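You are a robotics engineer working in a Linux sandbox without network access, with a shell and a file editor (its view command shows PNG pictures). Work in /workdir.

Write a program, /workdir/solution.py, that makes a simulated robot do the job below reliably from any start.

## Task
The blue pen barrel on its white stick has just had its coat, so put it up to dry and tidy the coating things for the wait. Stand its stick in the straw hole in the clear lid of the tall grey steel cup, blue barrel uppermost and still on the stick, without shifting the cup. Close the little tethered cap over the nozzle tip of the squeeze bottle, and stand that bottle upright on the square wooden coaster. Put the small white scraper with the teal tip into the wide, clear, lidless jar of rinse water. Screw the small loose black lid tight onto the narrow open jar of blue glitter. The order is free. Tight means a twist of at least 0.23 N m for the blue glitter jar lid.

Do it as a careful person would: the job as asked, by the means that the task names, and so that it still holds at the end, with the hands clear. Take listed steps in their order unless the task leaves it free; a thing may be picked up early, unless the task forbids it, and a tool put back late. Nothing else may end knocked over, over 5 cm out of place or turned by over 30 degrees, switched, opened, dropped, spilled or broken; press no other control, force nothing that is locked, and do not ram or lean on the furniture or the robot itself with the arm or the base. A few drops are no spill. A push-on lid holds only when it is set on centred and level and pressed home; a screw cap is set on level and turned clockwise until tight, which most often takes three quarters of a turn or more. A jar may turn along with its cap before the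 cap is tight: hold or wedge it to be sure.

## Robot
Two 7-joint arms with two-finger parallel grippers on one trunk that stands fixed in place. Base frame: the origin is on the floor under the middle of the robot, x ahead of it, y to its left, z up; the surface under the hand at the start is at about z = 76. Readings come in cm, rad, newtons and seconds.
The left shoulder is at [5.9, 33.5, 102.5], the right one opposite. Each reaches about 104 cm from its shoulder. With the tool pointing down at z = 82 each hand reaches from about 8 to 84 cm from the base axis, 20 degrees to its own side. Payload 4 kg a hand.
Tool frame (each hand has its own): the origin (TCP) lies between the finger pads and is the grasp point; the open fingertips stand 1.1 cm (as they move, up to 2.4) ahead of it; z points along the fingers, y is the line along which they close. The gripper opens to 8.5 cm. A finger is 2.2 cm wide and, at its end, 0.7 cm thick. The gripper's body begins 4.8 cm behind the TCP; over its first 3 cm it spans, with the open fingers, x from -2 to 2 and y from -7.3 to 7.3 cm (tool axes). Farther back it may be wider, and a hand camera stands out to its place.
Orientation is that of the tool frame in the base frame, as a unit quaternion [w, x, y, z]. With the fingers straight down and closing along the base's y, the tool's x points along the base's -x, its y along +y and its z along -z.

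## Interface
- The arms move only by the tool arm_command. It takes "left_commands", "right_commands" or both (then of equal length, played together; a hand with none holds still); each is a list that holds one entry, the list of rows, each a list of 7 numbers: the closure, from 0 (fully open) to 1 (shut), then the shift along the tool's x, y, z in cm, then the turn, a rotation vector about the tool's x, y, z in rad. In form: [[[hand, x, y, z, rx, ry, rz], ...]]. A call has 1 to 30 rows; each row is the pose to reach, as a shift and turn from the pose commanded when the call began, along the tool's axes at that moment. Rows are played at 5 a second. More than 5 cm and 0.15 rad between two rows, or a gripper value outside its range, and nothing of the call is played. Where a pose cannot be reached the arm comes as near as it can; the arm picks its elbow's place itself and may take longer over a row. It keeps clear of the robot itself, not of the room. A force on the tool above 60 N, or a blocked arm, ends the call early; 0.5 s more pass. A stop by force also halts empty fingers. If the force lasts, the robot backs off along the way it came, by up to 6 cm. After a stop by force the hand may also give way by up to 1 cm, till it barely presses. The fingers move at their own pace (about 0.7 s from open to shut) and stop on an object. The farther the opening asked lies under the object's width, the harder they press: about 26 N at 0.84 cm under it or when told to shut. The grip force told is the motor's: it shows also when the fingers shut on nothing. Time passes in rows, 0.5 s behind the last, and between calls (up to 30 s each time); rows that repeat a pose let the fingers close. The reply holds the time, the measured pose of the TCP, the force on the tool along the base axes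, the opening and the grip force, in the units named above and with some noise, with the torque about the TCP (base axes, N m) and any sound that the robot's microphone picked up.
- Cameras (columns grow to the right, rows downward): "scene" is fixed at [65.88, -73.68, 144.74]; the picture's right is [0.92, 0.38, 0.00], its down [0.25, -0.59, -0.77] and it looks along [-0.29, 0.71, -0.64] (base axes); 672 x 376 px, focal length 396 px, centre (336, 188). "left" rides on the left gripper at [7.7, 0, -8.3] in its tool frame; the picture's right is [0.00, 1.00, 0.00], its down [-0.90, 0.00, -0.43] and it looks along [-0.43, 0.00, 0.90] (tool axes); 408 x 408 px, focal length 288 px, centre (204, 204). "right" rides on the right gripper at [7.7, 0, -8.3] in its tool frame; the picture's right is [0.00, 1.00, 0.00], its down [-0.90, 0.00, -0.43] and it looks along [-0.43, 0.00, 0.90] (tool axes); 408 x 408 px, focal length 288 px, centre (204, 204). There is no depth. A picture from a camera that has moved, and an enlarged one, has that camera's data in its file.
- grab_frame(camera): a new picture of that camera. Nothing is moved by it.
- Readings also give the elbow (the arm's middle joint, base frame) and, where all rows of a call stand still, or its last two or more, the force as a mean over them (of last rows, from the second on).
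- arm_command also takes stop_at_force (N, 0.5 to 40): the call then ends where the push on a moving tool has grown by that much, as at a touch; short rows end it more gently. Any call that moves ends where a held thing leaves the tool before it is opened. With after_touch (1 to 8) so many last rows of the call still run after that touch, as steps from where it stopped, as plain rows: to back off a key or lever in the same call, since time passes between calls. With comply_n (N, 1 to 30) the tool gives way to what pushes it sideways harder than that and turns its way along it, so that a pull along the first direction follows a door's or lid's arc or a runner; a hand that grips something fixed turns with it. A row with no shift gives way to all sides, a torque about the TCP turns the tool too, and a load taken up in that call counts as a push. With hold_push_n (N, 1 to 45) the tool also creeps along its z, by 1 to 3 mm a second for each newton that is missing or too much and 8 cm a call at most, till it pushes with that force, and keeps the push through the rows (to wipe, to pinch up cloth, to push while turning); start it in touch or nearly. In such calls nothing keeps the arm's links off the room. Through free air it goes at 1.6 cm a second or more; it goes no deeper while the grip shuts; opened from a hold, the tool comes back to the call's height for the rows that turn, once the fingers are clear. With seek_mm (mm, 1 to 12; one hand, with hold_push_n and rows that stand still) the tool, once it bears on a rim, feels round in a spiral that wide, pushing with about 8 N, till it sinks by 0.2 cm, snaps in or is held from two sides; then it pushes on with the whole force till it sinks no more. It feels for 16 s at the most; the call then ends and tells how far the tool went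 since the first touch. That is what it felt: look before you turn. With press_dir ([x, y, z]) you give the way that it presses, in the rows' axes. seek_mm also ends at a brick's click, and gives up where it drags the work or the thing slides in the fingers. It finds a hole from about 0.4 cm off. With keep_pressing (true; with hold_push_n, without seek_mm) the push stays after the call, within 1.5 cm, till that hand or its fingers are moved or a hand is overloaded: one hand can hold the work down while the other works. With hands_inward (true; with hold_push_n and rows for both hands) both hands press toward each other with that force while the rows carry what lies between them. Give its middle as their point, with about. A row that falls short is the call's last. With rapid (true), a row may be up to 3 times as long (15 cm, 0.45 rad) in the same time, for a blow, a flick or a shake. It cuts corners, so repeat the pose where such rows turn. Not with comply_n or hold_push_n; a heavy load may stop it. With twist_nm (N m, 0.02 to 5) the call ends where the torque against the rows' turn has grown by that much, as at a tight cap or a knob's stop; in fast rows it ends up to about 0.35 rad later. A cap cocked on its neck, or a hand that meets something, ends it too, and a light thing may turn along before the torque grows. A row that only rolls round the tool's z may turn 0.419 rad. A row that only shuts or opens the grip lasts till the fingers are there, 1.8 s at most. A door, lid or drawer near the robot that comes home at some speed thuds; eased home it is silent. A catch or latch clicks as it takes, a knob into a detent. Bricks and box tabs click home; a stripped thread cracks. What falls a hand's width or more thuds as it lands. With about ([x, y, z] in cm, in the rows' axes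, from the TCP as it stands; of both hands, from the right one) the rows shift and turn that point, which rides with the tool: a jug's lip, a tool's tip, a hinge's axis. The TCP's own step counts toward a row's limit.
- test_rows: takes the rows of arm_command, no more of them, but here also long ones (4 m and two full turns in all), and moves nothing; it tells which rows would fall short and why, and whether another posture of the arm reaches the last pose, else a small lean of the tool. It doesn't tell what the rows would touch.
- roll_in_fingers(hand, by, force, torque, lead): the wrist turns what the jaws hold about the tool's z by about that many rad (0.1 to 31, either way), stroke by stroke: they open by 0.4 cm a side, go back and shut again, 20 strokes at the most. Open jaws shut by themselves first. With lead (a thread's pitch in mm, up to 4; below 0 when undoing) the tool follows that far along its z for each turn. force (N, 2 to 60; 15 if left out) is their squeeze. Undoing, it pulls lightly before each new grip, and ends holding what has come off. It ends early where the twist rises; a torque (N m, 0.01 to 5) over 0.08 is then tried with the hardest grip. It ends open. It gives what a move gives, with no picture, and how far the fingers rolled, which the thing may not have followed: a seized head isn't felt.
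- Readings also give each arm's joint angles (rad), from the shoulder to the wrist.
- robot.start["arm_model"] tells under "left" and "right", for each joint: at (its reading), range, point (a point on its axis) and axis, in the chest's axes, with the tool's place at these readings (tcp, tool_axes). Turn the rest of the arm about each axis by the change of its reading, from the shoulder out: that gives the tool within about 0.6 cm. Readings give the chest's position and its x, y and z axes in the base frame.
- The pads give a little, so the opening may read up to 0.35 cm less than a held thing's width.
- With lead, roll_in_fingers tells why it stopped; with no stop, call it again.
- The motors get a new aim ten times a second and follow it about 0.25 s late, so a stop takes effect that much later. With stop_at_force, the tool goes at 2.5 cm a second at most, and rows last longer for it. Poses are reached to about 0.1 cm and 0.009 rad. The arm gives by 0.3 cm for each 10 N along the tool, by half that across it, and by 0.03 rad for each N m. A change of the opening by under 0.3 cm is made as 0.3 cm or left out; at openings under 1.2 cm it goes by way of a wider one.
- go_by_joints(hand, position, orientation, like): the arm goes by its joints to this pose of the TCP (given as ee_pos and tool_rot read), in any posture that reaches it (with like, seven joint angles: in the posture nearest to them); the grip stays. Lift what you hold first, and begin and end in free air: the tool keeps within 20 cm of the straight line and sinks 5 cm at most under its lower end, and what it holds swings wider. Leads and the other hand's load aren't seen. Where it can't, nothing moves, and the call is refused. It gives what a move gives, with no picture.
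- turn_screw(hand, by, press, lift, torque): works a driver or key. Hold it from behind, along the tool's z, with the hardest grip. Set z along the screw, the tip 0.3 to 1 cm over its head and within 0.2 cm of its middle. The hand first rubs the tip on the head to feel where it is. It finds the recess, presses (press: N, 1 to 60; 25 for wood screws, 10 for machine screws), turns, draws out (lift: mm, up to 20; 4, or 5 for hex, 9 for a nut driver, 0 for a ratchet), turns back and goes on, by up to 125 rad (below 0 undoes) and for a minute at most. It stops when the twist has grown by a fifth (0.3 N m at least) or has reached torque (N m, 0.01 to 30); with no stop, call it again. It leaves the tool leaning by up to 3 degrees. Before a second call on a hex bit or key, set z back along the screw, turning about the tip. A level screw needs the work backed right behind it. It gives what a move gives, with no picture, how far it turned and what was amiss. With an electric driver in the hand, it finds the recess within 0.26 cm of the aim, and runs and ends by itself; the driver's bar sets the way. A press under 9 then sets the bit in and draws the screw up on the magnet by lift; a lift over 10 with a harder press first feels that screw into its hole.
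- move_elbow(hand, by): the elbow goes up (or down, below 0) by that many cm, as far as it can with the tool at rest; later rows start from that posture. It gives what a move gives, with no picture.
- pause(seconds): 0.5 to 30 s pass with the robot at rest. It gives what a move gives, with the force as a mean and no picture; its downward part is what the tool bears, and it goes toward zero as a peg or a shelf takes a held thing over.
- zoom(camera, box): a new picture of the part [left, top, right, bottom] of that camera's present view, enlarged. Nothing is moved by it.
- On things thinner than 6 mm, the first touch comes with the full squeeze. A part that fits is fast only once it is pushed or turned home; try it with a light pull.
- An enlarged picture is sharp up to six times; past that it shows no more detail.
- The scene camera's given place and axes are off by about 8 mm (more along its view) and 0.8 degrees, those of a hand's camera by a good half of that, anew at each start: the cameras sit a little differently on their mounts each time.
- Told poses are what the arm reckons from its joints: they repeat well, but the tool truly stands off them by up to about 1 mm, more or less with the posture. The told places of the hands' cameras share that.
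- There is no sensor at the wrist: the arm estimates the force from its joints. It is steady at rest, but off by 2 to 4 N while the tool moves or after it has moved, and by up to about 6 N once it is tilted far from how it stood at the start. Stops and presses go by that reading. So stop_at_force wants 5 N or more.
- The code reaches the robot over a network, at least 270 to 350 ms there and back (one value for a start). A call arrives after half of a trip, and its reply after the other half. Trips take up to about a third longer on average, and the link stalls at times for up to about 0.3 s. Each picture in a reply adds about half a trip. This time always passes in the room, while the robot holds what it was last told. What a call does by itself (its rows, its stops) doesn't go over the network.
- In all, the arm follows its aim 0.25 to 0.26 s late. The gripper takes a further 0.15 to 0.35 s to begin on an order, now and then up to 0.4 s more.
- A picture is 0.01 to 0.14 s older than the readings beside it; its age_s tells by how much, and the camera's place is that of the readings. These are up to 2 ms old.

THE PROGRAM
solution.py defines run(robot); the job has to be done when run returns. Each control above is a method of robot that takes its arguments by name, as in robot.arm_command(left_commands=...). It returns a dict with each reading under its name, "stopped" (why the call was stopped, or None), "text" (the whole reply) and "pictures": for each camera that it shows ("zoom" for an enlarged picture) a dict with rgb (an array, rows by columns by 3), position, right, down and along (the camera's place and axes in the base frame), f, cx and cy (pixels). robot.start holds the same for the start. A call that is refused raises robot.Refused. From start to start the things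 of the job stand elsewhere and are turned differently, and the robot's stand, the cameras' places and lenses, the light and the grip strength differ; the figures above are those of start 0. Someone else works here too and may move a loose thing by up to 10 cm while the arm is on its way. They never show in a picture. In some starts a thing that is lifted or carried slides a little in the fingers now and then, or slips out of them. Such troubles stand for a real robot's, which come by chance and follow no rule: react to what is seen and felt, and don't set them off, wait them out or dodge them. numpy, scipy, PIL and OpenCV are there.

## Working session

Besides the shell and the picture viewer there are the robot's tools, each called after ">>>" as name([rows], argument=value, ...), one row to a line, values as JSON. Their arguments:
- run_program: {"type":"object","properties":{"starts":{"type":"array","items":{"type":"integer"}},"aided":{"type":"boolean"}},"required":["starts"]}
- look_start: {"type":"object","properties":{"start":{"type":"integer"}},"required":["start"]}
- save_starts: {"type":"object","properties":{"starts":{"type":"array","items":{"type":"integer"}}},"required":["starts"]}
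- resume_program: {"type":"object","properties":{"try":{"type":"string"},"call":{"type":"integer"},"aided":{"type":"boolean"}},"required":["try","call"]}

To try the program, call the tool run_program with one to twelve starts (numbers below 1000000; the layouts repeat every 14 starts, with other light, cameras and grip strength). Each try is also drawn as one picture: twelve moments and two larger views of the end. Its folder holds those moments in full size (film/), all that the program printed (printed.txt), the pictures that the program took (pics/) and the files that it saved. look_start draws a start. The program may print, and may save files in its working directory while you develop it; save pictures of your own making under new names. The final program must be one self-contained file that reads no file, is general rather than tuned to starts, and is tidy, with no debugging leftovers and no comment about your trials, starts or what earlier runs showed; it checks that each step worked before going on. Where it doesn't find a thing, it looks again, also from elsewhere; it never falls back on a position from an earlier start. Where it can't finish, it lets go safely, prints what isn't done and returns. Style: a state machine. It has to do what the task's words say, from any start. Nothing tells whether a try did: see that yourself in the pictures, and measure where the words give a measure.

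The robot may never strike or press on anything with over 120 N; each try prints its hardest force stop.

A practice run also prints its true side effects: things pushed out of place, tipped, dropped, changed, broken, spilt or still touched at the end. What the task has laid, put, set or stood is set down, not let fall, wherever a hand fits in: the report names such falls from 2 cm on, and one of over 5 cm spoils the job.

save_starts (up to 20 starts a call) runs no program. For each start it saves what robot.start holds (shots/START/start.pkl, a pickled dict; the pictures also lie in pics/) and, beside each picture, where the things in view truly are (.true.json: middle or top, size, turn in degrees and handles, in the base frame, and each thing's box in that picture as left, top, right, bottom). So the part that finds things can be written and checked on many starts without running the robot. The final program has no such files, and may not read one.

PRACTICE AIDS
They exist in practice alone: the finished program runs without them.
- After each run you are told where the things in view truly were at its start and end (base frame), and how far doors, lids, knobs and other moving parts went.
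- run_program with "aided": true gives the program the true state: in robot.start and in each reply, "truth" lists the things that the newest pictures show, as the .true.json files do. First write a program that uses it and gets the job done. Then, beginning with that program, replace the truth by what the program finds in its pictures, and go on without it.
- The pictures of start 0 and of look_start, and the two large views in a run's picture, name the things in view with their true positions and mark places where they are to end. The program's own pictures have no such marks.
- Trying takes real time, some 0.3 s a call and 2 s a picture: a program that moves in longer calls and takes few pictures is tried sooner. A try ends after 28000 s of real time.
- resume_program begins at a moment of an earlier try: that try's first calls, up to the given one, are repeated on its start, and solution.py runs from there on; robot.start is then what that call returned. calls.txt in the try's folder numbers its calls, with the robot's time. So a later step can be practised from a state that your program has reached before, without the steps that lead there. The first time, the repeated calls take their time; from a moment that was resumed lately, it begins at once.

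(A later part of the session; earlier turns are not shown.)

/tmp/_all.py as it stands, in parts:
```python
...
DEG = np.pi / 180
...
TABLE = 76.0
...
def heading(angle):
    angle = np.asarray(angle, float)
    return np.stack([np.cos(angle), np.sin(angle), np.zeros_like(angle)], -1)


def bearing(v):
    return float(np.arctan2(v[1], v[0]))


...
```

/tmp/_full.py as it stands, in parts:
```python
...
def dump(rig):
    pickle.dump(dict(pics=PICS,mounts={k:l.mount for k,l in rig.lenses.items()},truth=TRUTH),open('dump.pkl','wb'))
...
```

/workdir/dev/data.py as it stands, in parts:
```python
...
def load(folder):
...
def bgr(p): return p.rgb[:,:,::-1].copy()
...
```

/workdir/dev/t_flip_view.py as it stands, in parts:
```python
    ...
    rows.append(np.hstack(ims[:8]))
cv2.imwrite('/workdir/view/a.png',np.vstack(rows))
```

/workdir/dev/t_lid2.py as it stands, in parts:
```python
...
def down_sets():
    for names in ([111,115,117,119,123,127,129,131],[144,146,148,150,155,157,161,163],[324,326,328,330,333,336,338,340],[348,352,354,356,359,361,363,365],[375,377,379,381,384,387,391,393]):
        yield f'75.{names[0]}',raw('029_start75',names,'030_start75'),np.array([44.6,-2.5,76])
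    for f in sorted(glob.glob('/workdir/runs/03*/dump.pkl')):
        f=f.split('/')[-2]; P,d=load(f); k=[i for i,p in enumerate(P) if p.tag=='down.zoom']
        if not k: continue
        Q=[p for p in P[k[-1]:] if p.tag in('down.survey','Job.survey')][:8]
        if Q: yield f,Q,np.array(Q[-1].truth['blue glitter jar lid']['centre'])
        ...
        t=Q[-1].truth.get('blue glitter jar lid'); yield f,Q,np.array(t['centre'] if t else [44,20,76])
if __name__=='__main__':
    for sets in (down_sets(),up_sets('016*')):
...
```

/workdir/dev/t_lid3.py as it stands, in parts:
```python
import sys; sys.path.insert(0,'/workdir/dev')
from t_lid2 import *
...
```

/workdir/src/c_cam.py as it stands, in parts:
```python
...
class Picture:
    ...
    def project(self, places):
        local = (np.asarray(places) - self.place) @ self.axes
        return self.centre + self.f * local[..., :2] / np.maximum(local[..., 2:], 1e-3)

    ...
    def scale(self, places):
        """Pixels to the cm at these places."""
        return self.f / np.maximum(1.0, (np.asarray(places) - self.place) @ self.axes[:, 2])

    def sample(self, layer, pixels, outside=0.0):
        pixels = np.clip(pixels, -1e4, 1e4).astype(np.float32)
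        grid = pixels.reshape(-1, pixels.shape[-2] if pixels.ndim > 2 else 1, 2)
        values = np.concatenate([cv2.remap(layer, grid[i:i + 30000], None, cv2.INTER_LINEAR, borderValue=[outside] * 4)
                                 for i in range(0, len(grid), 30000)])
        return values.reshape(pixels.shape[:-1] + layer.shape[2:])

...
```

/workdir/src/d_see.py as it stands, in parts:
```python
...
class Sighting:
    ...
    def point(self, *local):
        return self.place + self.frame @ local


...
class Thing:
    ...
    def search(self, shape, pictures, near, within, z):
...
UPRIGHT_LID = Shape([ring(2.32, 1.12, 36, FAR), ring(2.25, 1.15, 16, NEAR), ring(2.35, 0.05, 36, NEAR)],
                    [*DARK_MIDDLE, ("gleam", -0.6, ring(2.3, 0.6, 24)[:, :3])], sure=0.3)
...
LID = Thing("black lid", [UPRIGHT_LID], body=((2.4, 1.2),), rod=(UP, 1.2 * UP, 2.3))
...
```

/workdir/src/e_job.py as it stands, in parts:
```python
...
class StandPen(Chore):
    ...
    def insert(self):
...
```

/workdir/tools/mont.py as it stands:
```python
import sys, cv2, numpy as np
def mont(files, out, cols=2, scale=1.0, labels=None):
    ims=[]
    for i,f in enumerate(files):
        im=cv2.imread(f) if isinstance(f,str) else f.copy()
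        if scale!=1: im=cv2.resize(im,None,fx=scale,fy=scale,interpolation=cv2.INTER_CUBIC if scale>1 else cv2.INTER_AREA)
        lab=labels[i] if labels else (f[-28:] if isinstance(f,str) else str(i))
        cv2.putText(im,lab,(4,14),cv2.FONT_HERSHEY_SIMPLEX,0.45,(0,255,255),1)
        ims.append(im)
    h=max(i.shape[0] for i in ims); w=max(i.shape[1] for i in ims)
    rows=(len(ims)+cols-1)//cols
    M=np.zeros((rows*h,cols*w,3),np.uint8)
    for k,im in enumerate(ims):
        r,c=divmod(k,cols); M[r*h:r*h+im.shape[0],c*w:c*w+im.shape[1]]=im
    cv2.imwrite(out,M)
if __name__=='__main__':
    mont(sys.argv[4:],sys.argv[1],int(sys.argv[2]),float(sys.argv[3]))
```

>>> run_program(starts=[1,4,7,10,12,20], aided=true)

```text
start 1: the program ran to its end; ended at 1492 s after 470 calls; force stops 0; side effects: none; picture: runs/031_start1/film.png
truly, at the start (base frame, cm): bottle tip cap middle [60.6, -9.3, 94.4], turned to 72.0 degrees (shut 0.0, open 100.0); squeeze bottle middle [58.4, -7.7, 84.2], turned 158.0 degrees; wooden coaster middle [60.3, 11.5, 76.5], turned -13.0 degrees; silicone scraper middle [27.7, 15.1, 76.5], turned -177.0 degrees; rinse water jar middle [32.9, 29.1, 80.5], turned 158.0 degrees; blue glitter jar middle [41.8, 31.4, 79.7], turned -148.0 degrees; pen stick middle [55.0, -28.2, 76.7], turned 127.0 degrees; tumbler middle [57.0, -56.9, 85.8], turned -83.0 degrees; left turner arm middle [55.2, -42.0, 85.8], turned to 0.0 degrees (shut 0.0, open 360.0); right turner arm middle [64.9, -55.9, 85.8], turned to -0.0 degrees (shut 0.0, open 360.0); blue glitter jar lid middle [44.0, 20.0, 76.6], turned -90.0 degrees; clear cup lid middle [43.0, -9.6, 93.2], turned -90.0 degrees; tile coaster middle [54.5, 28.5, 76.4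], turned -86.0 degrees; nozzle cap middle [58.4, -7.7, 93.5], turned 158.0 degrees; crumpled paper scrap middle [39.9, -11.0, 89.0], turned -7.0 degrees
truly, at the end (base frame, cm): bottle tip cap middle [60.6, -9.3, 94.4], turned to 72.0 degrees (shut 0.0, open 100.0); squeeze bottle middle [58.4, -7.7, 84.2], turned 158.0 degrees; wooden coaster middle [60.3, 11.5, 76.5], turned -13.0 degrees; silicone scraper middle [27.7, 15.1, 76.5], turned -177.0 degrees; rinse water jar middle [32.9, 29.1, 80.5], turned 158.0 degrees; blue glitter jar middle [41.9, 13.8, 79.7], turned -144.0 degrees; pen stick middle [55.0, -28.2, 76.7], turned 127.0 degrees; tumbler middle [57.0, -56.9, 85.8], turned -83.0 degrees; left turner arm middle [55.2, -42.0, 85.8], turned to 0.0 degrees (shut 0.0, open 360.0); right turner arm middle [64.9, -55.9, 85.8], turned to -0.0 degrees (shut 0.0, open 360.0)
truly, parts that move: bottle tip cap turns from 0 (shut) to 100 (open) degrees: 72 at the start, 72 to 72 on the way, 72 at the end; left turner arm turns from 0 (shut) to 360 (open) degrees: 0 at the start, 0 to 0 on the way, 0 at the end; right turner arm turns from 0 (shut) to 360 (open) degrees: -0 at the start, -0 to -0 on the way, -0 at the end; heat gun button slides from 0 (shut) to 2 (open) mm: -0 at the start, -0 to -0 on the way, -0 at the end; stand twist clutch turns from 0 (shut) to 90 (open) degrees: 0 at the start, 0 to 0 on the way, 0 at the end; stand pole slides from 0 (shut) to 130 (open) mm: 0.1 at the start, 0.1 to 0.1 on the way, 0.1 at the end; phone holder turns from 0 (shut) to 80 (open) degrees: 0 at the start, 0 to 0 on the way, 0 at the end; phone holder jaw slides from 0 (shut) to 28 (open) mm: -0 at the start, -0 to -0 on the way, -0 at the end
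lid put at [55.84  1.91 76.  ]
Trouble in 'seat' (screw the black lid tight onto the glitter jar): the lid does not go over the jar's neck
Trouble in 'seat' (screw the black lid tight onto the glitter jar): the lid does not go over the jar's neck
Trouble in 'seat' (screw the black lid tight onto the glitter jar): the lid does not go over the jar's neck
Trouble in 'seat' (screw the black lid tight onto the glitter jar): the lid does not go over the jar's neck
Trouble in 'seat' (screw the black lid tight onto the glitter jar): the lid does not go over the jar's neck
NOT DONE: screw the black lid tight onto the glitter jar

start 4: the program ran to its end; ended at 553 s after 199 calls; force stops 0; side effects: none; picture: runs/031_start4/film.png
truly, at the start (base frame, cm): bottle tip cap middle [75.2, 15.5, 94.4], turned to 72.0 degrees (shut 0.0, open 100.0); squeeze bottle middle [74.0, 13.1, 84.2], turned -103.0 degrees; wooden coaster middle [61.5, -4.9, 76.5], turned 125.0 degrees; silicone scraper middle [44.7, 10.7, 76.5], turned 18.0 degrees; rinse water jar middle [41.5, 37.0, 80.5], turned 159.0 degrees; blue glitter jar middle [30.6, 0.9, 79.7], turned -167.0 degrees; pen stick middle [55.0, -28.2, 76.7], turned 127.0 degrees; drying cup straw hole top [43.0, -10.0, 83.9], turned -90.0 degrees; clear cup lid middle [43.0, -9.6, 93.2], turned -90.0 degrees; crumpled paper scrap middle [39.9, -11.0, 89.0], turned -7.0 degrees; crumpled paper scrap middle [40.2, -8.9, 89.0], turned -51.0 degrees; crumpled paper scrap middle [41.8, -7.4, 89.1], turned 116.0 degrees; crumpled paper scrap middle [41.8, -13.0, 88.6], turned -119.0 degrees; crumpled paper scrap middle [44.3, -7.1, 88.7], turned -142.0 degrees; crumpled paper scrap middle [44.3, -12.9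, 88.7], turned -26.0 degrees; crumpled paper scrap middle [42.8, -6.8, 87.6], turned 100.0 degrees
truly, at the end (base frame, cm): bottle tip cap middle [75.2, 15.5, 94.4], turned to 72.0 degrees (shut 0.0, open 100.0); squeeze bottle middle [74.0, 13.1, 84.2], turned -103.0 degrees; wooden coaster middle [61.5, -4.9, 76.5], turned 125.0 degrees; silicone scraper middle [44.7, 10.7, 76.5], turned 18.0 degrees; rinse water jar middle [41.5, 37.0, 80.5], turned 159.0 degrees; blue glitter jar middle [30.6, 0.9, 79.7], turned -169.0 degrees; pen stick middle [55.0, -28.2, 76.7], turned 127.0 degrees; tumbler middle [57.0, -56.9, 85.8], turned -83.0 degrees; left turner arm middle [55.2, -42.1, 85.8], turned to 0.0 degrees (shut 0.0, open 360.0); right turner arm middle [64.9, -55.9, 85.8], turned to -0.0 degrees (shut 0.0, open 360.0)
truly, parts that move: bottle tip cap turns from 0 (shut) to 100 (open) degrees: 72 at the start, 72 to 72 on the way, 72 at the end; left turner arm turns from 0 (shut) to 360 (open) degrees: 0 at the start, 0 to 0 on the way, 0 at the end; right turner arm turns from 0 (shut) to 360 (open) degrees: -0 at the start, -0 to -0 on the way, -0 at the end; stand pole slides from 0 (shut) to 130 (open) mm: 0.1 at the start, 0.1 to 0.1 on the way, 0.1 at the end; stand twist clutch turns from 0 (shut) to 90 (open) degrees: 0 at the start, 0 to 0 on the way, 0 at the end; phone holder turns from 0 (shut) to 80 (open) degrees: 0 at the start, 0 to 0 on the way, 0 at the end; phone holder jaw slides from 0 (shut) to 28 (open) mm: -0 at the start, -0 to -0 on the way, -0 at the end
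lid put at [35.99 29.98 76.  ]
Done: screw the black lid tight onto the glitter jar

start 7: the program ran to its end; ended at 469 s after 168 calls; force stops 0; side effects: none; picture: runs/031_start7/film.png
truly, at the start (base frame, cm): bottle tip cap middle [66.4, -2.8, 94.4], turned to 72.0 degrees (shut 0.0, open 100.0); squeeze bottle middle [64.0, -4.1, 84.2], turned -136.0 degrees; wooden coaster middle [59.8, 12.8, 76.5], turned 97.0 degrees; silicone scraper middle [26.9, 7.0, 76.5], turned 72.0 degrees; rinse water jar middle [25.1, 25.8, 80.5], turned -61.0 degrees; blue glitter jar middle [34.7, 8.9, 79.7], turned -140.0 degrees; pen stick middle [55.0, -28.2, 76.7], turned 127.0 degrees; drying cup straw hole top [43.0, -10.0, 83.9], turned -90.0 degrees; clear cup lid middle [43.0, -9.6, 93.2], turned -90.0 degrees; crumpled paper scrap middle [40.2, -8.9, 89.0], turned -51.0 degrees; crumpled paper scrap middle [41.8, -13.0, 88.6], turned -119.0 degrees; crumpled paper scrap middle [41.8, -7.4, 89.1], turned 116.0 degrees; crumpled paper scrap middle [44.3, -12.9, 88.7], turned -26.0 degrees; crumpled paper scrap middle [44.3, -7.1, 88.7], turned -142.0 degrees; crumpled paper scrap middle [42.8, -6.8, 87.6], turned 100.0 degrees; crumpled paper scrap middle [45.2, -12.3, 87.2], turned 175.0 degrees
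truly, at the end (base frame, cm): bottle tip cap middle [66.4, -2.8, 94.4], turned to 72.0 degrees (shut 0.0, open 100.0); squeeze bottle middle [64.0, -4.1, 84.2], turned -136.0 degrees; wooden coaster middle [59.8, 12.8, 76.5], turned 97.0 degrees; silicone scraper middle [26.9, 7.0, 76.5], turned 72.0 degrees; rinse water jar middle [25.1, 25.8, 80.5], turned -61.0 degrees; blue glitter jar middle [34.7, 8.9, 79.7], turned -142.0 degrees; pen stick middle [55.0, -28.2, 76.7], turned 127.0 degrees; tumbler middle [57.0, -56.9, 85.8], turned -83.0 degrees; left turner arm middle [55.2, -42.1, 85.8], turned to 0.0 degrees (shut 0.0, open 360.0)
truly, parts that move: bottle tip cap turns from 0 (shut) to 100 (open) degrees: 72 at the start, 72 to 72 on the way, 72 at the end; left turner arm turns from 0 (shut) to 360 (open) degrees: 0 at the start, 0 to 0 on the way, 0 at the end; right turner arm turns from 0 (shut) to 360 (open) degrees: -0 at the start, -0 to -0 on the way, -0 at the end; stand pole slides from 0 (shut) to 130 (open) mm: 0.1 at the start, 0.1 to 0.1 on the way, 0.1 at the end
lid put at [36.12 30.03 76.  ]
Done: screw the black lid tight onto the glitter jar

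start 10: the program ran to its end; ended at 506 s after 185 calls; force stops 0; side effects: none; picture: runs/031_start10/film.png
truly, at the start (base frame, cm): bottle tip cap middle [73.3, -2.9, 94.4], turned to 72.0 degrees (shut 0.0, open 100.0); squeeze bottle middle [71.8, -5.2, 84.2], turned -109.0 degrees; wooden coaster middle [65.2, 5.3, 76.5], turned 88.0 degrees; silicone scraper middle [37.6, 6.9, 76.5], turned -91.0 degrees; rinse water jar middle [29.4, 29.1, 80.5], turned -179.0 degrees; blue glitter jar middle [24.9, -5.7, 79.7], turned 41.0 degrees; pen stick middle [55.0, -33.2, 76.7], turned 127.0 degrees; drying cup straw hole top [43.0, -15.0, 83.9], turned -90.0 degrees; clear cup lid middle [43.0, -14.6, 93.2], turned -90.0 degrees; crumpled paper scrap middle [40.2, -13.9, 89.0], turned -51.0 degrees; crumpled paper scrap middle [39.9, -16.0, 89.0], turned -7.0 degrees; crumpled paper scrap middle [41.8, -12.4, 89.1], turned 116.0 degrees; crumpled paper scrap middle [41.8, -18.0, 88.6], turned -119.0 degrees; crumpled paper scrap middle [44.3, -12.1, 88.7], turned -142.0 degrees; crumpled paper scrap middle [44.3, -17.9, 88.7], turned -26.0 degrees; crumpled paper scrap middle [43.1, -18.2, 87.3], turned 100.0 degrees
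truly, at the end (base frame, cm): bottle tip cap middle [73.3, -2.9, 94.4], turned to 72.0 degrees (shut 0.0, open 100.0); squeeze bottle middle [71.8, -5.2, 84.2], turned -109.0 degrees; wooden coaster middle [65.2, 5.3, 76.5], turned 88.0 degrees; silicone scraper middle [37.6, 6.9, 76.5], turned -91.0 degrees; rinse water jar middle [29.4, 29.1, 80.5], turned -179.0 degrees; blue glitter jar middle [25.0, -5.7, 79.7], turned 40.0 degrees; pen stick middle [55.0, -33.2, 76.7], turned 127.0 degrees; left turner arm middle [55.2, -47.1, 85.8], turned to 0.0 degrees (shut 0.0, open 360.0); tumbler middle [57.0, -61.9, 85.8], turned -83.0 degrees; crumpled paper scrap middle [41.8, -18.0, 88.6], turned -119.0 degrees; clear cup lid middle [43.0, -14.6, 93.2], turned -90.0 degrees; crumpled paper scrap middle [39.9, -16.0, 89.0], turned -7.0 degrees; right turner arm middle [64.9, -60.9, 85.8], turned to -0.0 degrees (shut 0.0, open 360.0)
truly, parts that move: bottle tip cap turns from 0 (shut) to 100 (open) degrees: 72 at the start, 72 to 72 on the way, 72 at the end; left turner arm turns from 0 (shut) to 360 (open) degrees: 0 at the start, 0 to 0 on the way, 0 at the end; right turner arm turns from 0 (shut) to 360 (open) degrees: -0 at the start, -0 to -0 on the way, -0 at the end
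lid put at [26.03 12.03 76.  ]
Done: screw the black lid tight onto the glitter jar

start 12: the program ran to its end; ended at 86 s after 31 calls; force stops 0; side effects: none; picture: runs/031_start12/film.png
truly, at the start (base frame, cm): bottle tip cap middle [73.4, 11.5, 94.4], turned to 72.0 degrees (shut 0.0, open 100.0); squeeze bottle middle [72.1, 13.9, 84.2], turned 132.0 degrees; wooden coaster middle [59.7, 4.3, 76.5], turned -159.0 degrees; silicone scraper middle [30.2, -2.8, 76.5], turned 168.0 degrees; rinse water jar middle [43.5, 6.2, 80.5], turned 159.0 degrees; blue glitter jar middle [33.2, 11.3, 79.7], turned 177.0 degrees; pen stick middle [55.0, -28.2, 76.7], turned 127.0 degrees; drying cup straw hole top [43.0, -10.0, 83.9], turned -90.0 degrees; clear cup lid middle [43.0, -9.6, 93.2], turned -90.0 degrees; crumpled paper scrap middle [40.2, -8.9, 89.0], turned -51.0 degrees; crumpled paper scrap middle [41.8, -13.0, 88.6], turned -119.0 degrees; crumpled paper scrap middle [41.8, -7.4, 89.1], turned 116.0 degrees; crumpled paper scrap middle [44.3, -12.9, 88.7], turned -26.0 degrees; crumpled paper scrap middle [44.3, -7.1, 88.7], turned -142.0 degrees; crumpled paper scrap middle [43.1, -13.2, 87.3], turned 100.0 degrees; crumpled paper scrap middle [42.8, -6.8, 87.6], turned 100.0 degrees
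truly, at the end (base frame, cm): bottle tip cap middle [73.4, 11.5, 94.4], turned to 72.0 degrees (shut 0.0, open 100.0); squeeze bottle middle [72.1, 13.9, 84.2], turned 132.0 degrees; wooden coaster middle [59.7, 4.3, 76.5], turned -159.0 degrees; silicone scraper middle [30.2, -2.8, 76.5], turned 168.0 degrees; rinse water jar middle [43.5, 6.2, 80.5], turned 159.0 degrees; blue glitter jar middle [33.2, 11.3, 79.7], turned 177.0 degrees; pen stick middle [55.0, -28.2, 76.7], turned 127.0 degrees; nozzle cap middle [72.1, 13.9, 93.5], turned 132.0 degrees; medicine cup middle [65.5, 24.0, 78.0], turned -60.0 degrees; medicine cup middle [72.0, 23.5, 78.0], turned -110.0 degrees; medicine cup middle [70.5, 28.5, 78.0], turned -85.0 degrees; tile coaster middle [54.5, 28.5, 76.4], turned -86.0 degrees; blue glitter jar lid middle [44.0, 20.0, 76.6], turned -90.0 degrees; mixing cup middle [82.0, 27.0, 78.7], turned -90.0 degrees; stir stick middle [76.5, 34.2, 76.1], turned -4.0 degrees; paint brush middle [72.5, 41.3, 76.5], turned -87.0 degrees
truly, parts that move: bottle tip cap turns from 0 (shut) to 100 (open) degrees: 72 at the start, 72 to 72 on the way, 72 at the end; left turner arm turns from 0 (shut) to 360 (open) degrees: 0 at the start, 0 to 0 on the way, 0 at the end; heat gun button slides from 0 (shut) to 2 (open) mm: -0 at the start, -0 to -0 on the way, -0 at the end
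TROUBLE no way to reach the black lid

start 20: the program ran to its end; ended at 527 s after 194 calls; force stops 0; side effects: none; picture: runs/031_start20/film.png
truly, at the start (base frame, cm): bottle tip cap middle [78.2, 9.6, 94.4], turned to 72.0 degrees (shut 0.0, open 100.0); squeeze bottle middle [78.2, 12.3, 84.2], turned 105.0 degrees; wooden coaster middle [64.8, 4.1, 76.5], turned 40.0 degrees; silicone scraper middle [38.8, 1.7, 76.5], turned 124.0 degrees; rinse water jar middle [30.9, 30.6, 80.5], turned -142.0 degrees; blue glitter jar middle [37.9, 12.1, 79.7], turned -122.0 degrees; pen stick middle [60.0, -28.2, 76.7], turned 127.0 degrees; drying cup straw hole top [48.0, -10.0, 83.9], turned -90.0 degrees; clear cup lid middle [48.0, -9.6, 93.2], turned -90.0 degrees; crumpled paper scrap middle [44.9, -11.0, 89.0], turned -7.0 degrees; crumpled paper scrap middle [46.8, -13.0, 88.6], turned -119.0 degrees; crumpled paper scrap middle [45.2, -8.9, 89.0], turned -51.0 degrees; crumpled paper scrap middle [49.3, -12.9, 88.7], turned -26.0 degrees; crumpled paper scrap middle [46.8, -7.4, 89.1], turned 116.0 degrees; crumpled paper scrap middle [45.5, -12.0, 87.6], turned -124.0 degrees; crumpled paper scrap middle [48.1, -13.2, 87.3], turned 100.0 degrees
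truly, at the end (base frame, cm): bottle tip cap middle [78.2, 9.6, 94.4], turned to 72.0 degrees (shut 0.0, open 100.0); squeeze bottle middle [78.2, 12.3, 84.2], turned 105.0 degrees; wooden coaster middle [64.8, 4.1, 76.5], turned 40.0 degrees; silicone scraper middle [38.8, 1.7, 76.5], turned 124.0 degrees; rinse water jar middle [30.9, 30.6, 80.5], turned -142.0 degrees; blue glitter jar middle [37.9, 12.1, 79.7], turned -123.0 degrees; pen stick middle [60.0, -28.2, 76.7], turned 127.0 degrees; tumbler middle [62.0, -56.9, 85.8], turned -83.0 degrees; left turner arm middle [60.2, -42.1, 85.8], turned to 0.0 degrees (shut 0.0, open 360.0)
truly, parts that move: bottle tip cap turns from 0 (shut) to 100 (open) degrees: 72 at the start, 72 to 72 on the way, 72 at the end; left turner arm turns from 0 (shut) to 360 (open) degrees: 0 at the start, 0 to 0 on the way, 0 at the end; right turner arm turns from 0 (shut) to 360 (open) degrees: -0 at the start, -0 to -0 on the way, -0 at the end
lid put at [51.99 11.97 76.  ]
Done: screw the black lid tight onto the glitter jar
```

```bash
cd /workdir; sed -n '/######/,$p' runs/031_start1/trace.txt | grep -E "^== Close|jar lid|fit black|TROUB" | cut -c1-130 | head -42; echo; grep -E "^== Close|jar lid|fit black|TROUB" runs/031_start12/trace.txt | cut -c1-130; for s in 4 7 10 20; do echo $s; sed -n '/######/,$p' runs/031_start$s/trace.txt | grep -E "fit black" | head -5 | awk '{printf "%s %s %s; ",$3,$4,$5}'; done
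```

```text
   fit black lid0 pics=8 0.48 at [55.93  1.83 76.  ] err=[ 0.03 -0.17] 2.7s
== CloseGlitterJar.find cpu=45
   fit black lid0 pics=[30] 0.59 at [56.07  1.75 76.  ] err=[ 0.17 -0.25] 0.1s
   fit black lid0 pics=[30] 0.59 at [56.07  1.75 76.  ] err=[ 0.17 -0.25] 0.1s
   fit black lid0 pics=[31] 0.49 at [56.09  1.72 76.  ] err=[ 0.19 -0.28] 0.1s
   fit black lid1 pics=[31] 0.41 at [56.05  1.77 76.  ] err=[ 0.15 -0.23] 0.1s
== CloseGlitterJar.hold cpu=47
== CloseGlitterJar.draw_out cpu=48
== CloseGlitterJar.find cpu=49
   fit black lid0 pics=[35] 0.55 at [56.12  1.73 76.  ] err=[ 0.22 -0.27] 0.1s
   fit black lid0 pics=[35] 0.55 at [56.13  1.73 76.  ] err=[ 0.23 -0.27] 0.1s
   fit black lid0 pics=[36] 0.49 at [56.12  1.73 76.  ] err=[ 0.22 -0.27] 0.1s
   fit black lid1 pics=[36] 0.42 at [56.06  1.77 76.  ] err=[ 0.16 -0.23] 0.0s
== CloseGlitterJar.hold cpu=50
== CloseGlitterJar.pick cpu=56
   fit black lid0 pics=[39] 0.58 at [56.02  1.82 76.  ] err=[ 0.12 -0.18] 0.1s
   fit black lid0 pics=[39] 0.58 at [56.01  1.81 76.  ] err=[ 0.11 -0.19] 0.1s
   fit black lid0 pics=[40] 0.53 at [55.94  1.77 76.  ] err=[ 0.04 -0.23] 0.1s
   fit black lid0 pics=[40] 0.53 at [55.95  1.78 76.  ] err=[ 0.05 -0.22] 0.2s
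   ~~ r jar lid:[56.0, 1.9, 89.2] y-30.0 t179
== CloseGlitterJar.carry cpu=58
   ~~ r jar lid:[42.0, 13.5, 89.5] y-68.0 t179
== CloseGlitterJar.seat cpu=58
   ~~ r jar lid:[42.0, 13.4, 85.6] y-68.0 t179
   ~~ r jar lid:[41.9, 13.4, 84.1] y-68.0 t179
   ~~ r jar lid:[41.9, 13.4, 85.2] y-68.0 t180
   ~~ r jar lid:[41.9, 13.4, 84.1] y-68.0 t180
   ~~ r jar lid:[41.7, 12.8, 84.1] y-68.0 t180
   ~~ r jar lid:[41.6, 13.5, 85.2] y-68.0 t180
   ~~ r jar lid:[41.7, 13.6, 84.1] y-68.0 t180
   ~~ r jar lid:[41.6, 12.9, 84.1] y-68.0 t180
!! TROUBLE the lid does not go over the jar's neck
   ~~ r jar lid:[41.7, 13.5, 89.2] y-68.0 t180
   ~~ r jar lid:[56.0, 1.9, 89.2] y-30.0 t179
   ~~ r jar lid:[56.0, 1.9, 81.8] y-30.0 t179
   ~~ r jar lid:[56.0, 1.9, 76.8] y-30.0 t179
   fit black lid0 pics=8 0.52 at [56.13  1.71 76.  ] err=[ 0.13 -0.19] 2.3s
== CloseGlitterJar.find cpu=76
   fit black lid0 pics=[50] 0.58 at [56.2   1.71 76.  ] err=[ 0.2  -0.19] 0.1s
   fit black lid0 pics=[50] 0.58 at [56.21  1.71 76.  ] err=[ 0.21 -0.19] 0.1s
   fit black lid0 pics=[51] 0.49 at [56.19  1.63 76.  ] err=[ 0.19 -0.27] 0.1s
   fit black lid1 pics=[51] 0.42 at [56.14  1.68 76.  ] err=[ 0.14 -0.22] 0.1s

   fit black lid0 pics=10 0.42 at [72.6  13.27 76.  ] err=[28.6  -6.73] 3.5s
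   fit black lid0 pics=[11] 0.00 UNSURE at [72.   12.67 76.  ] err=[28.   -7.33] 0.0s
   fit black lid0 pics=[11] 0.40 at [71.08 14.09 76.  ] err=[27.08 -5.91] 0.2s
   fit black lid0 pics=[11, 12] 0.00 UNSURE at [72.   12.67 76.  ] err=[28.   -7.33] 0.0s
   fit black lid0 pics=[11, 12] 0.44 at [71.23 13.99 76.  ] err=[27.23 -6.01] 0.3s
   fit black lid0 pics=[11, 12] 0.44 at [71.23 13.99 76.  ] err=[27.23 -6.01] 0.2s
   fit black lid0 pics=[13] 0.43 at [71.51 14.1  76.  ] err=[27.51 -5.9 ] 0.2s
   fit black lid1 pics=[13] 0.37 at [71.27 14.33 76.  ] err=[27.27 -5.67] 0.1s
== CloseGlitterJar.stand_lid_on_edge cpu=29
== CloseGlitterJar.shunt_lid cpu=29
!! TROUBLE no way to reach the black lid
!! TROUBLE no way to reach the black lid
4
lid0 pics=8 0.48; lid0 pics=[26] 0.54; lid0 pics=[26] 0.54; lid0 pics=[27] 0.50; lid1 pics=[27] 0.72; 7
lid0 pics=8 0.49; lid0 pics=[26] 0.53; lid0 pics=[26] 0.53; lid0 pics=[27] 0.47; lid1 pics=[27] 0.66; 10
lid0 pics=8 0.51; lid0 pics=[26] 0.38; lid0 pics=[26] 0.38; lid0 pics=[27] 0.52; lid1 pics=[27] 0.71; 20
lid0 pics=8 0.52; lid0 pics=[40] 0.69; lid0 pics=[40] 0.69; lid0 pics=[41] 0.64; lid1 pics=[41] 0.39; 
```

```bash
cd /workdir; grep -E "^== Close|jar lid|TROUB|####" runs/031_start20/trace.txt | cut -c1-100 | head -30; cat > dev/t_lid4.py <<'E'
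import sys; sys.path.insert(0,'/workdir/dev')
from data import *
def zooms():
    for f in sorted(glob.glob('/workdir/runs/03*/dump.pkl')):
        f=f.split('/')[-2]; P,d=load(f); n=0
        for i,p in enumerate(P):
            t=p.truth.get('blue glitter jar lid')
            if t and p.f>600 and t['centre'][2]<77 and np.abs(p.project(np.array(t['centre']))/p.rgb.shape[0]-.5).max()<.2 and n<6:
                n+=1; yield f,i,p,np.array(t['centre']),t.get('tilt',0)>90
if __name__=='__main__':
    ims=[]
    for f,i,p,c,down in zooms():
        if f.startswith('030'): continue
        im=np.clip((bgr(p)/255.)**.6*380-60,0,255).astype(np.uint8); u=p.project(c); h=3.3*p.scale(c); k=180/(2*h)
        im=cv2.warpAffine(im,np.array([[k,0,90-k*u[0]],[0,k,90-k*u[1]]]),(180,180),flags=cv2.INTER_CUBIC); cv2.putText(im,f'{f[9:]} {i} {down}',(2,12),0,.4,(0,0,255),1); ims.append(im)
    while len(ims)%8: ims.append(0*ims[0])
    cv2.imwrite('/workdir/view/a.png',np.vstack([np.hstack(ims[i:i+8]) for i in range(0,len(ims),8)]))
E
python3 dev/t_lid4.py
```

```text
== CloseGlitterJar.stand_lid_on_edge cpu=24
== CloseGlitterJar.shunt_lid cpu=24
   ~~ r jar lid:[49.1, 20.0, 77.2] y-90.0 t0
   ~~ r jar lid:[42.0, 22.5, 77.2] y-90.0 t0
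   ~~ r jar lid:[42.0, 22.6, 76.6] y-90.0 t0
== CloseGlitterJar.stand_lid_on_edge cpu=27
== CloseGlitterJar.shunt_lid cpu=27
   ~~ r jar lid:[42.0, 22.5, 77.2] y-89.0 t0
   ~~ r jar lid:[42.1, 27.0, 77.2] y-89.0 t0
   ~~ r jar lid:[42.1, 27.0, 76.6] y-89.0 t0
== CloseGlitterJar.stand_lid_on_edge cpu=29
== CloseGlitterJar.shunt_lid cpu=29
   ~~ r jar lid:[42.2, 27.0, 77.1] y-88.0 t0
   ~~ r jar lid:[42.0, 22.5, 77.2] y-88.0 t0
   ~~ r jar lid:[41.9, 22.5, 76.7] y-88.0 t0
== CloseGlitterJar.stand_lid_on_edge cpu=32
== CloseGlitterJar.shunt_lid cpu=32
   ~~ r jar lid:[42.0, 22.4, 77.2] y-88.0 t0
   ~~ r jar lid:[42.1, 27.0, 77.2] y-88.0 t0
   ~~ r jar lid:[42.1, 27.0, 76.6] y-88.0 t0
   ~~ r jar lid:[42.2, 27.0, 79.7] y-87.0 t0
   ~~ r jar lid:[49.1, 16.2, 79.6] y-88.0 t0
   ~~ r jar lid:[51.9, 11.9, 79.5] y-88.0 t0
   ~~ r jar lid:[52.0, 11.9, 76.6] y-87.0 t0
######
== CloseGlitterJar.find cpu=47
== CloseGlitterJar.hold cpu=49
== CloseGlitterJar.pick cpu=55
   ~~ r jar lid:[51.9, 11.9, 89.1] y-87.0 t0
== CloseGlitterJar.carry cpu=57
```

View /workdir/view/a.png

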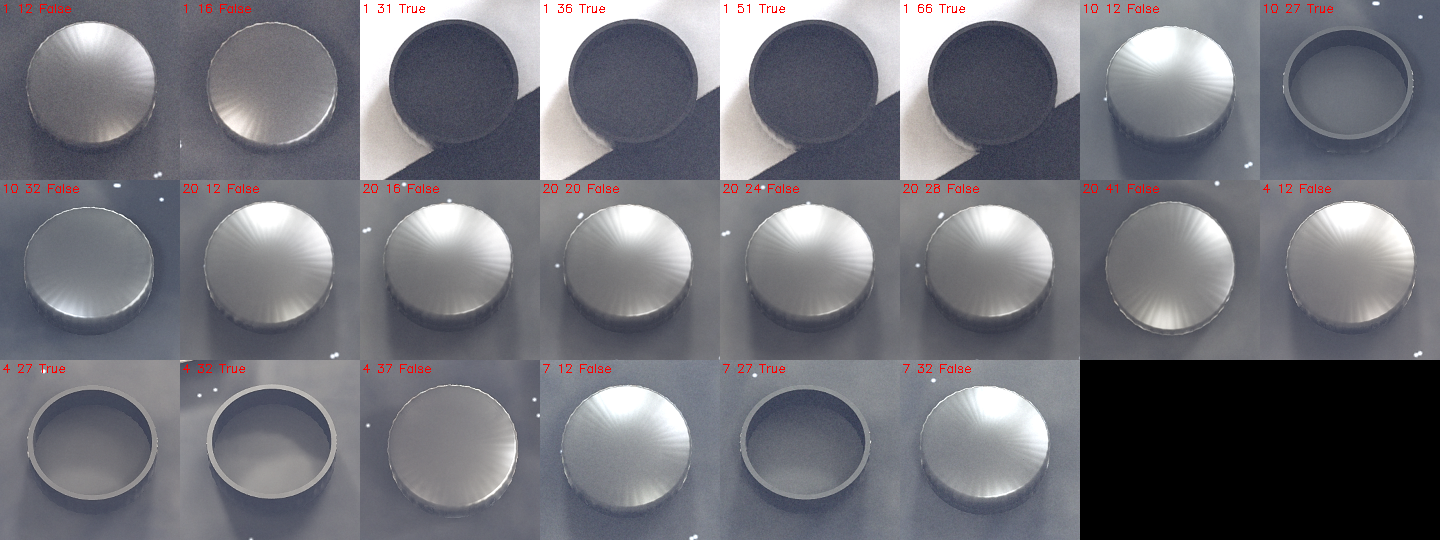

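```bash
cd /workdir; cat > dev/t_lid5.py <<'E'
import sys; sys.path.insert(0,'/workdir/dev')
from t_lid4 import *
R={True:[],False:[]}
for f,i,p,c,down in zooms():
    s=LID.search(UPRIGHT_LID,[p],c,0.9,TABLE)
    far=heading(bearing(s.place-p.place)+np.arange(-70,71,4)*DEG); g=cv2.GaussianBlur(p.grey,(0,0),1.0)
    prof=np.array([p.sample(g,p.project(s.point(0,0,1.15)+r*far)) for r in np.arange(1.8,2.36,.06)])
    R[down].append(f'{f[9:]:>3} {i} {s.score:.2f} '+str(np.median(prof/prof[1],axis=1)))
for k in R: print(k); print('\n'.join(R[k]))
E
python3 dev/t_lid5.py
```

```text
True
  3 19 0.57 [1.07 1.   0.96 0.93 0.98 1.44 1.52 1.55 1.32 1.12]
  3 20 0.47 [1.   1.   1.   1.   1.01 1.02 1.05 1.23 2.57 3.81]
  3 21 0.52 [1.   1.   1.01 1.02 1.05 1.39 1.63 1.62 1.46 1.27]
 75 19 0.56 [1.1  1.   0.97 0.91 0.96 1.5  1.58 1.58 1.33 1.06]
 75 20 0.46 [0.99 1.   1.   1.   1.01 1.03 1.09 1.41 3.52 4.38]
 75 21 0.52 [1.   1.   1.01 1.03 1.03 1.35 1.83 1.84 1.69 1.38]
  1 31 0.49 [1.   1.   0.99 0.99 1.01 1.11 1.28 1.33 2.25 3.81]
  1 36 0.49 [1.01 1.   0.99 0.99 1.01 1.1  1.28 1.31 1.92 3.71]
  1 51 0.49 [1.01 1.   0.99 1.   1.01 1.12 1.28 1.31 2.18 3.72]
  1 66 0.49 [1.01 1.   1.   1.   1.   1.12 1.31 1.33 2.25 4.06]
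 10 27 0.52 [1.   1.   1.   1.   1.02 1.02 1.04 1.09 1.6  1.7 ]
  4 27 0.50 [1.01 1.   1.   1.   1.   1.01 1.02 1.03 1.56 2.02]
  4 32 0.51 [1.01 1.   1.   1.   1.   1.   1.01 1.03 1.79 2.52]
  7 27 0.47 [1.01 1.   0.99 0.99 1.   1.   1.03 1.07 1.81 2.02]
False
  3 13 0.61 [0.99 1.   1.01 1.01 1.01 1.   0.99 0.97 0.98 0.77]
  3 14 0.47 [1.01 1.   0.98 0.97 0.95 0.93 0.92 0.91 0.88 0.8 ]
  3 15 0.57 [1.   1.   1.01 1.01 1.01 1.01 1.02 1.02 1.15 1.4 ]
 75 13 0.66 [0.99 1.   1.01 1.02 1.02 1.01 1.   0.94 0.96 0.71]
 75 14 0.53 [1.01 1.   0.99 0.98 0.97 0.95 0.94 0.94 0.92 0.82]
 75 15 0.62 [1.   1.   1.   1.   1.01 1.   1.01 1.   1.2  1.23]
  1 12 0.49 [0.99 1.   1.01 1.01 1.   1.01 0.99 0.97 0.9  0.63]
  1 16 0.51 [1.   1.   1.   1.   0.99 0.98 0.98 0.97 1.24 0.95]
 10 12 0.47 [1.   1.   0.99 0.99 0.98 0.97 0.95 0.94 0.87 0.65]
 10 32 0.60 [1.   1.   1.   1.01 1.01 1.   1.   0.98 1.09 1.35]
 20 12 0.60 [0.99 1.   1.01 1.01 1.01 1.   1.   0.98 0.89 0.66]
 20 16 0.56 [1.   1.   0.99 0.99 0.98 0.97 0.96 0.94 0.91 0.67]
 20 20 0.53 [1.   1.   1.   0.99 0.98 0.97 0.96 0.95 0.91 0.71]
 20 24 0.57 [1.   1.   0.99 0.99 0.98 0.97 0.95 0.94 0.9  0.65]
 20 28 0.53 [1.   1.   0.99 0.99 0.98 0.97 0.96 0.94 0.93 0.7 ]
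 20 41 0.64 [0.98 1.   1.02 1.03 1.03 1.03 1.03 1.01 0.99 0.79]
  4 12 0.59 [0.99 1.   1.   1.01 1.01 1.   0.99 0.98 0.9  0.64]
  4 37 0.58 [1.   1.   1.   1.   1.   0.99 0.97 1.   1.24 0.85]
  7 12 0.52 [0.99 1.   1.   1.01 1.01 1.   0.99 0.97 0.87 0.6 ]
  7 32 0.56 [1.   1.   0.99 0.99 0.98 0.96 0.96 0.94 0.93 0.71]
```

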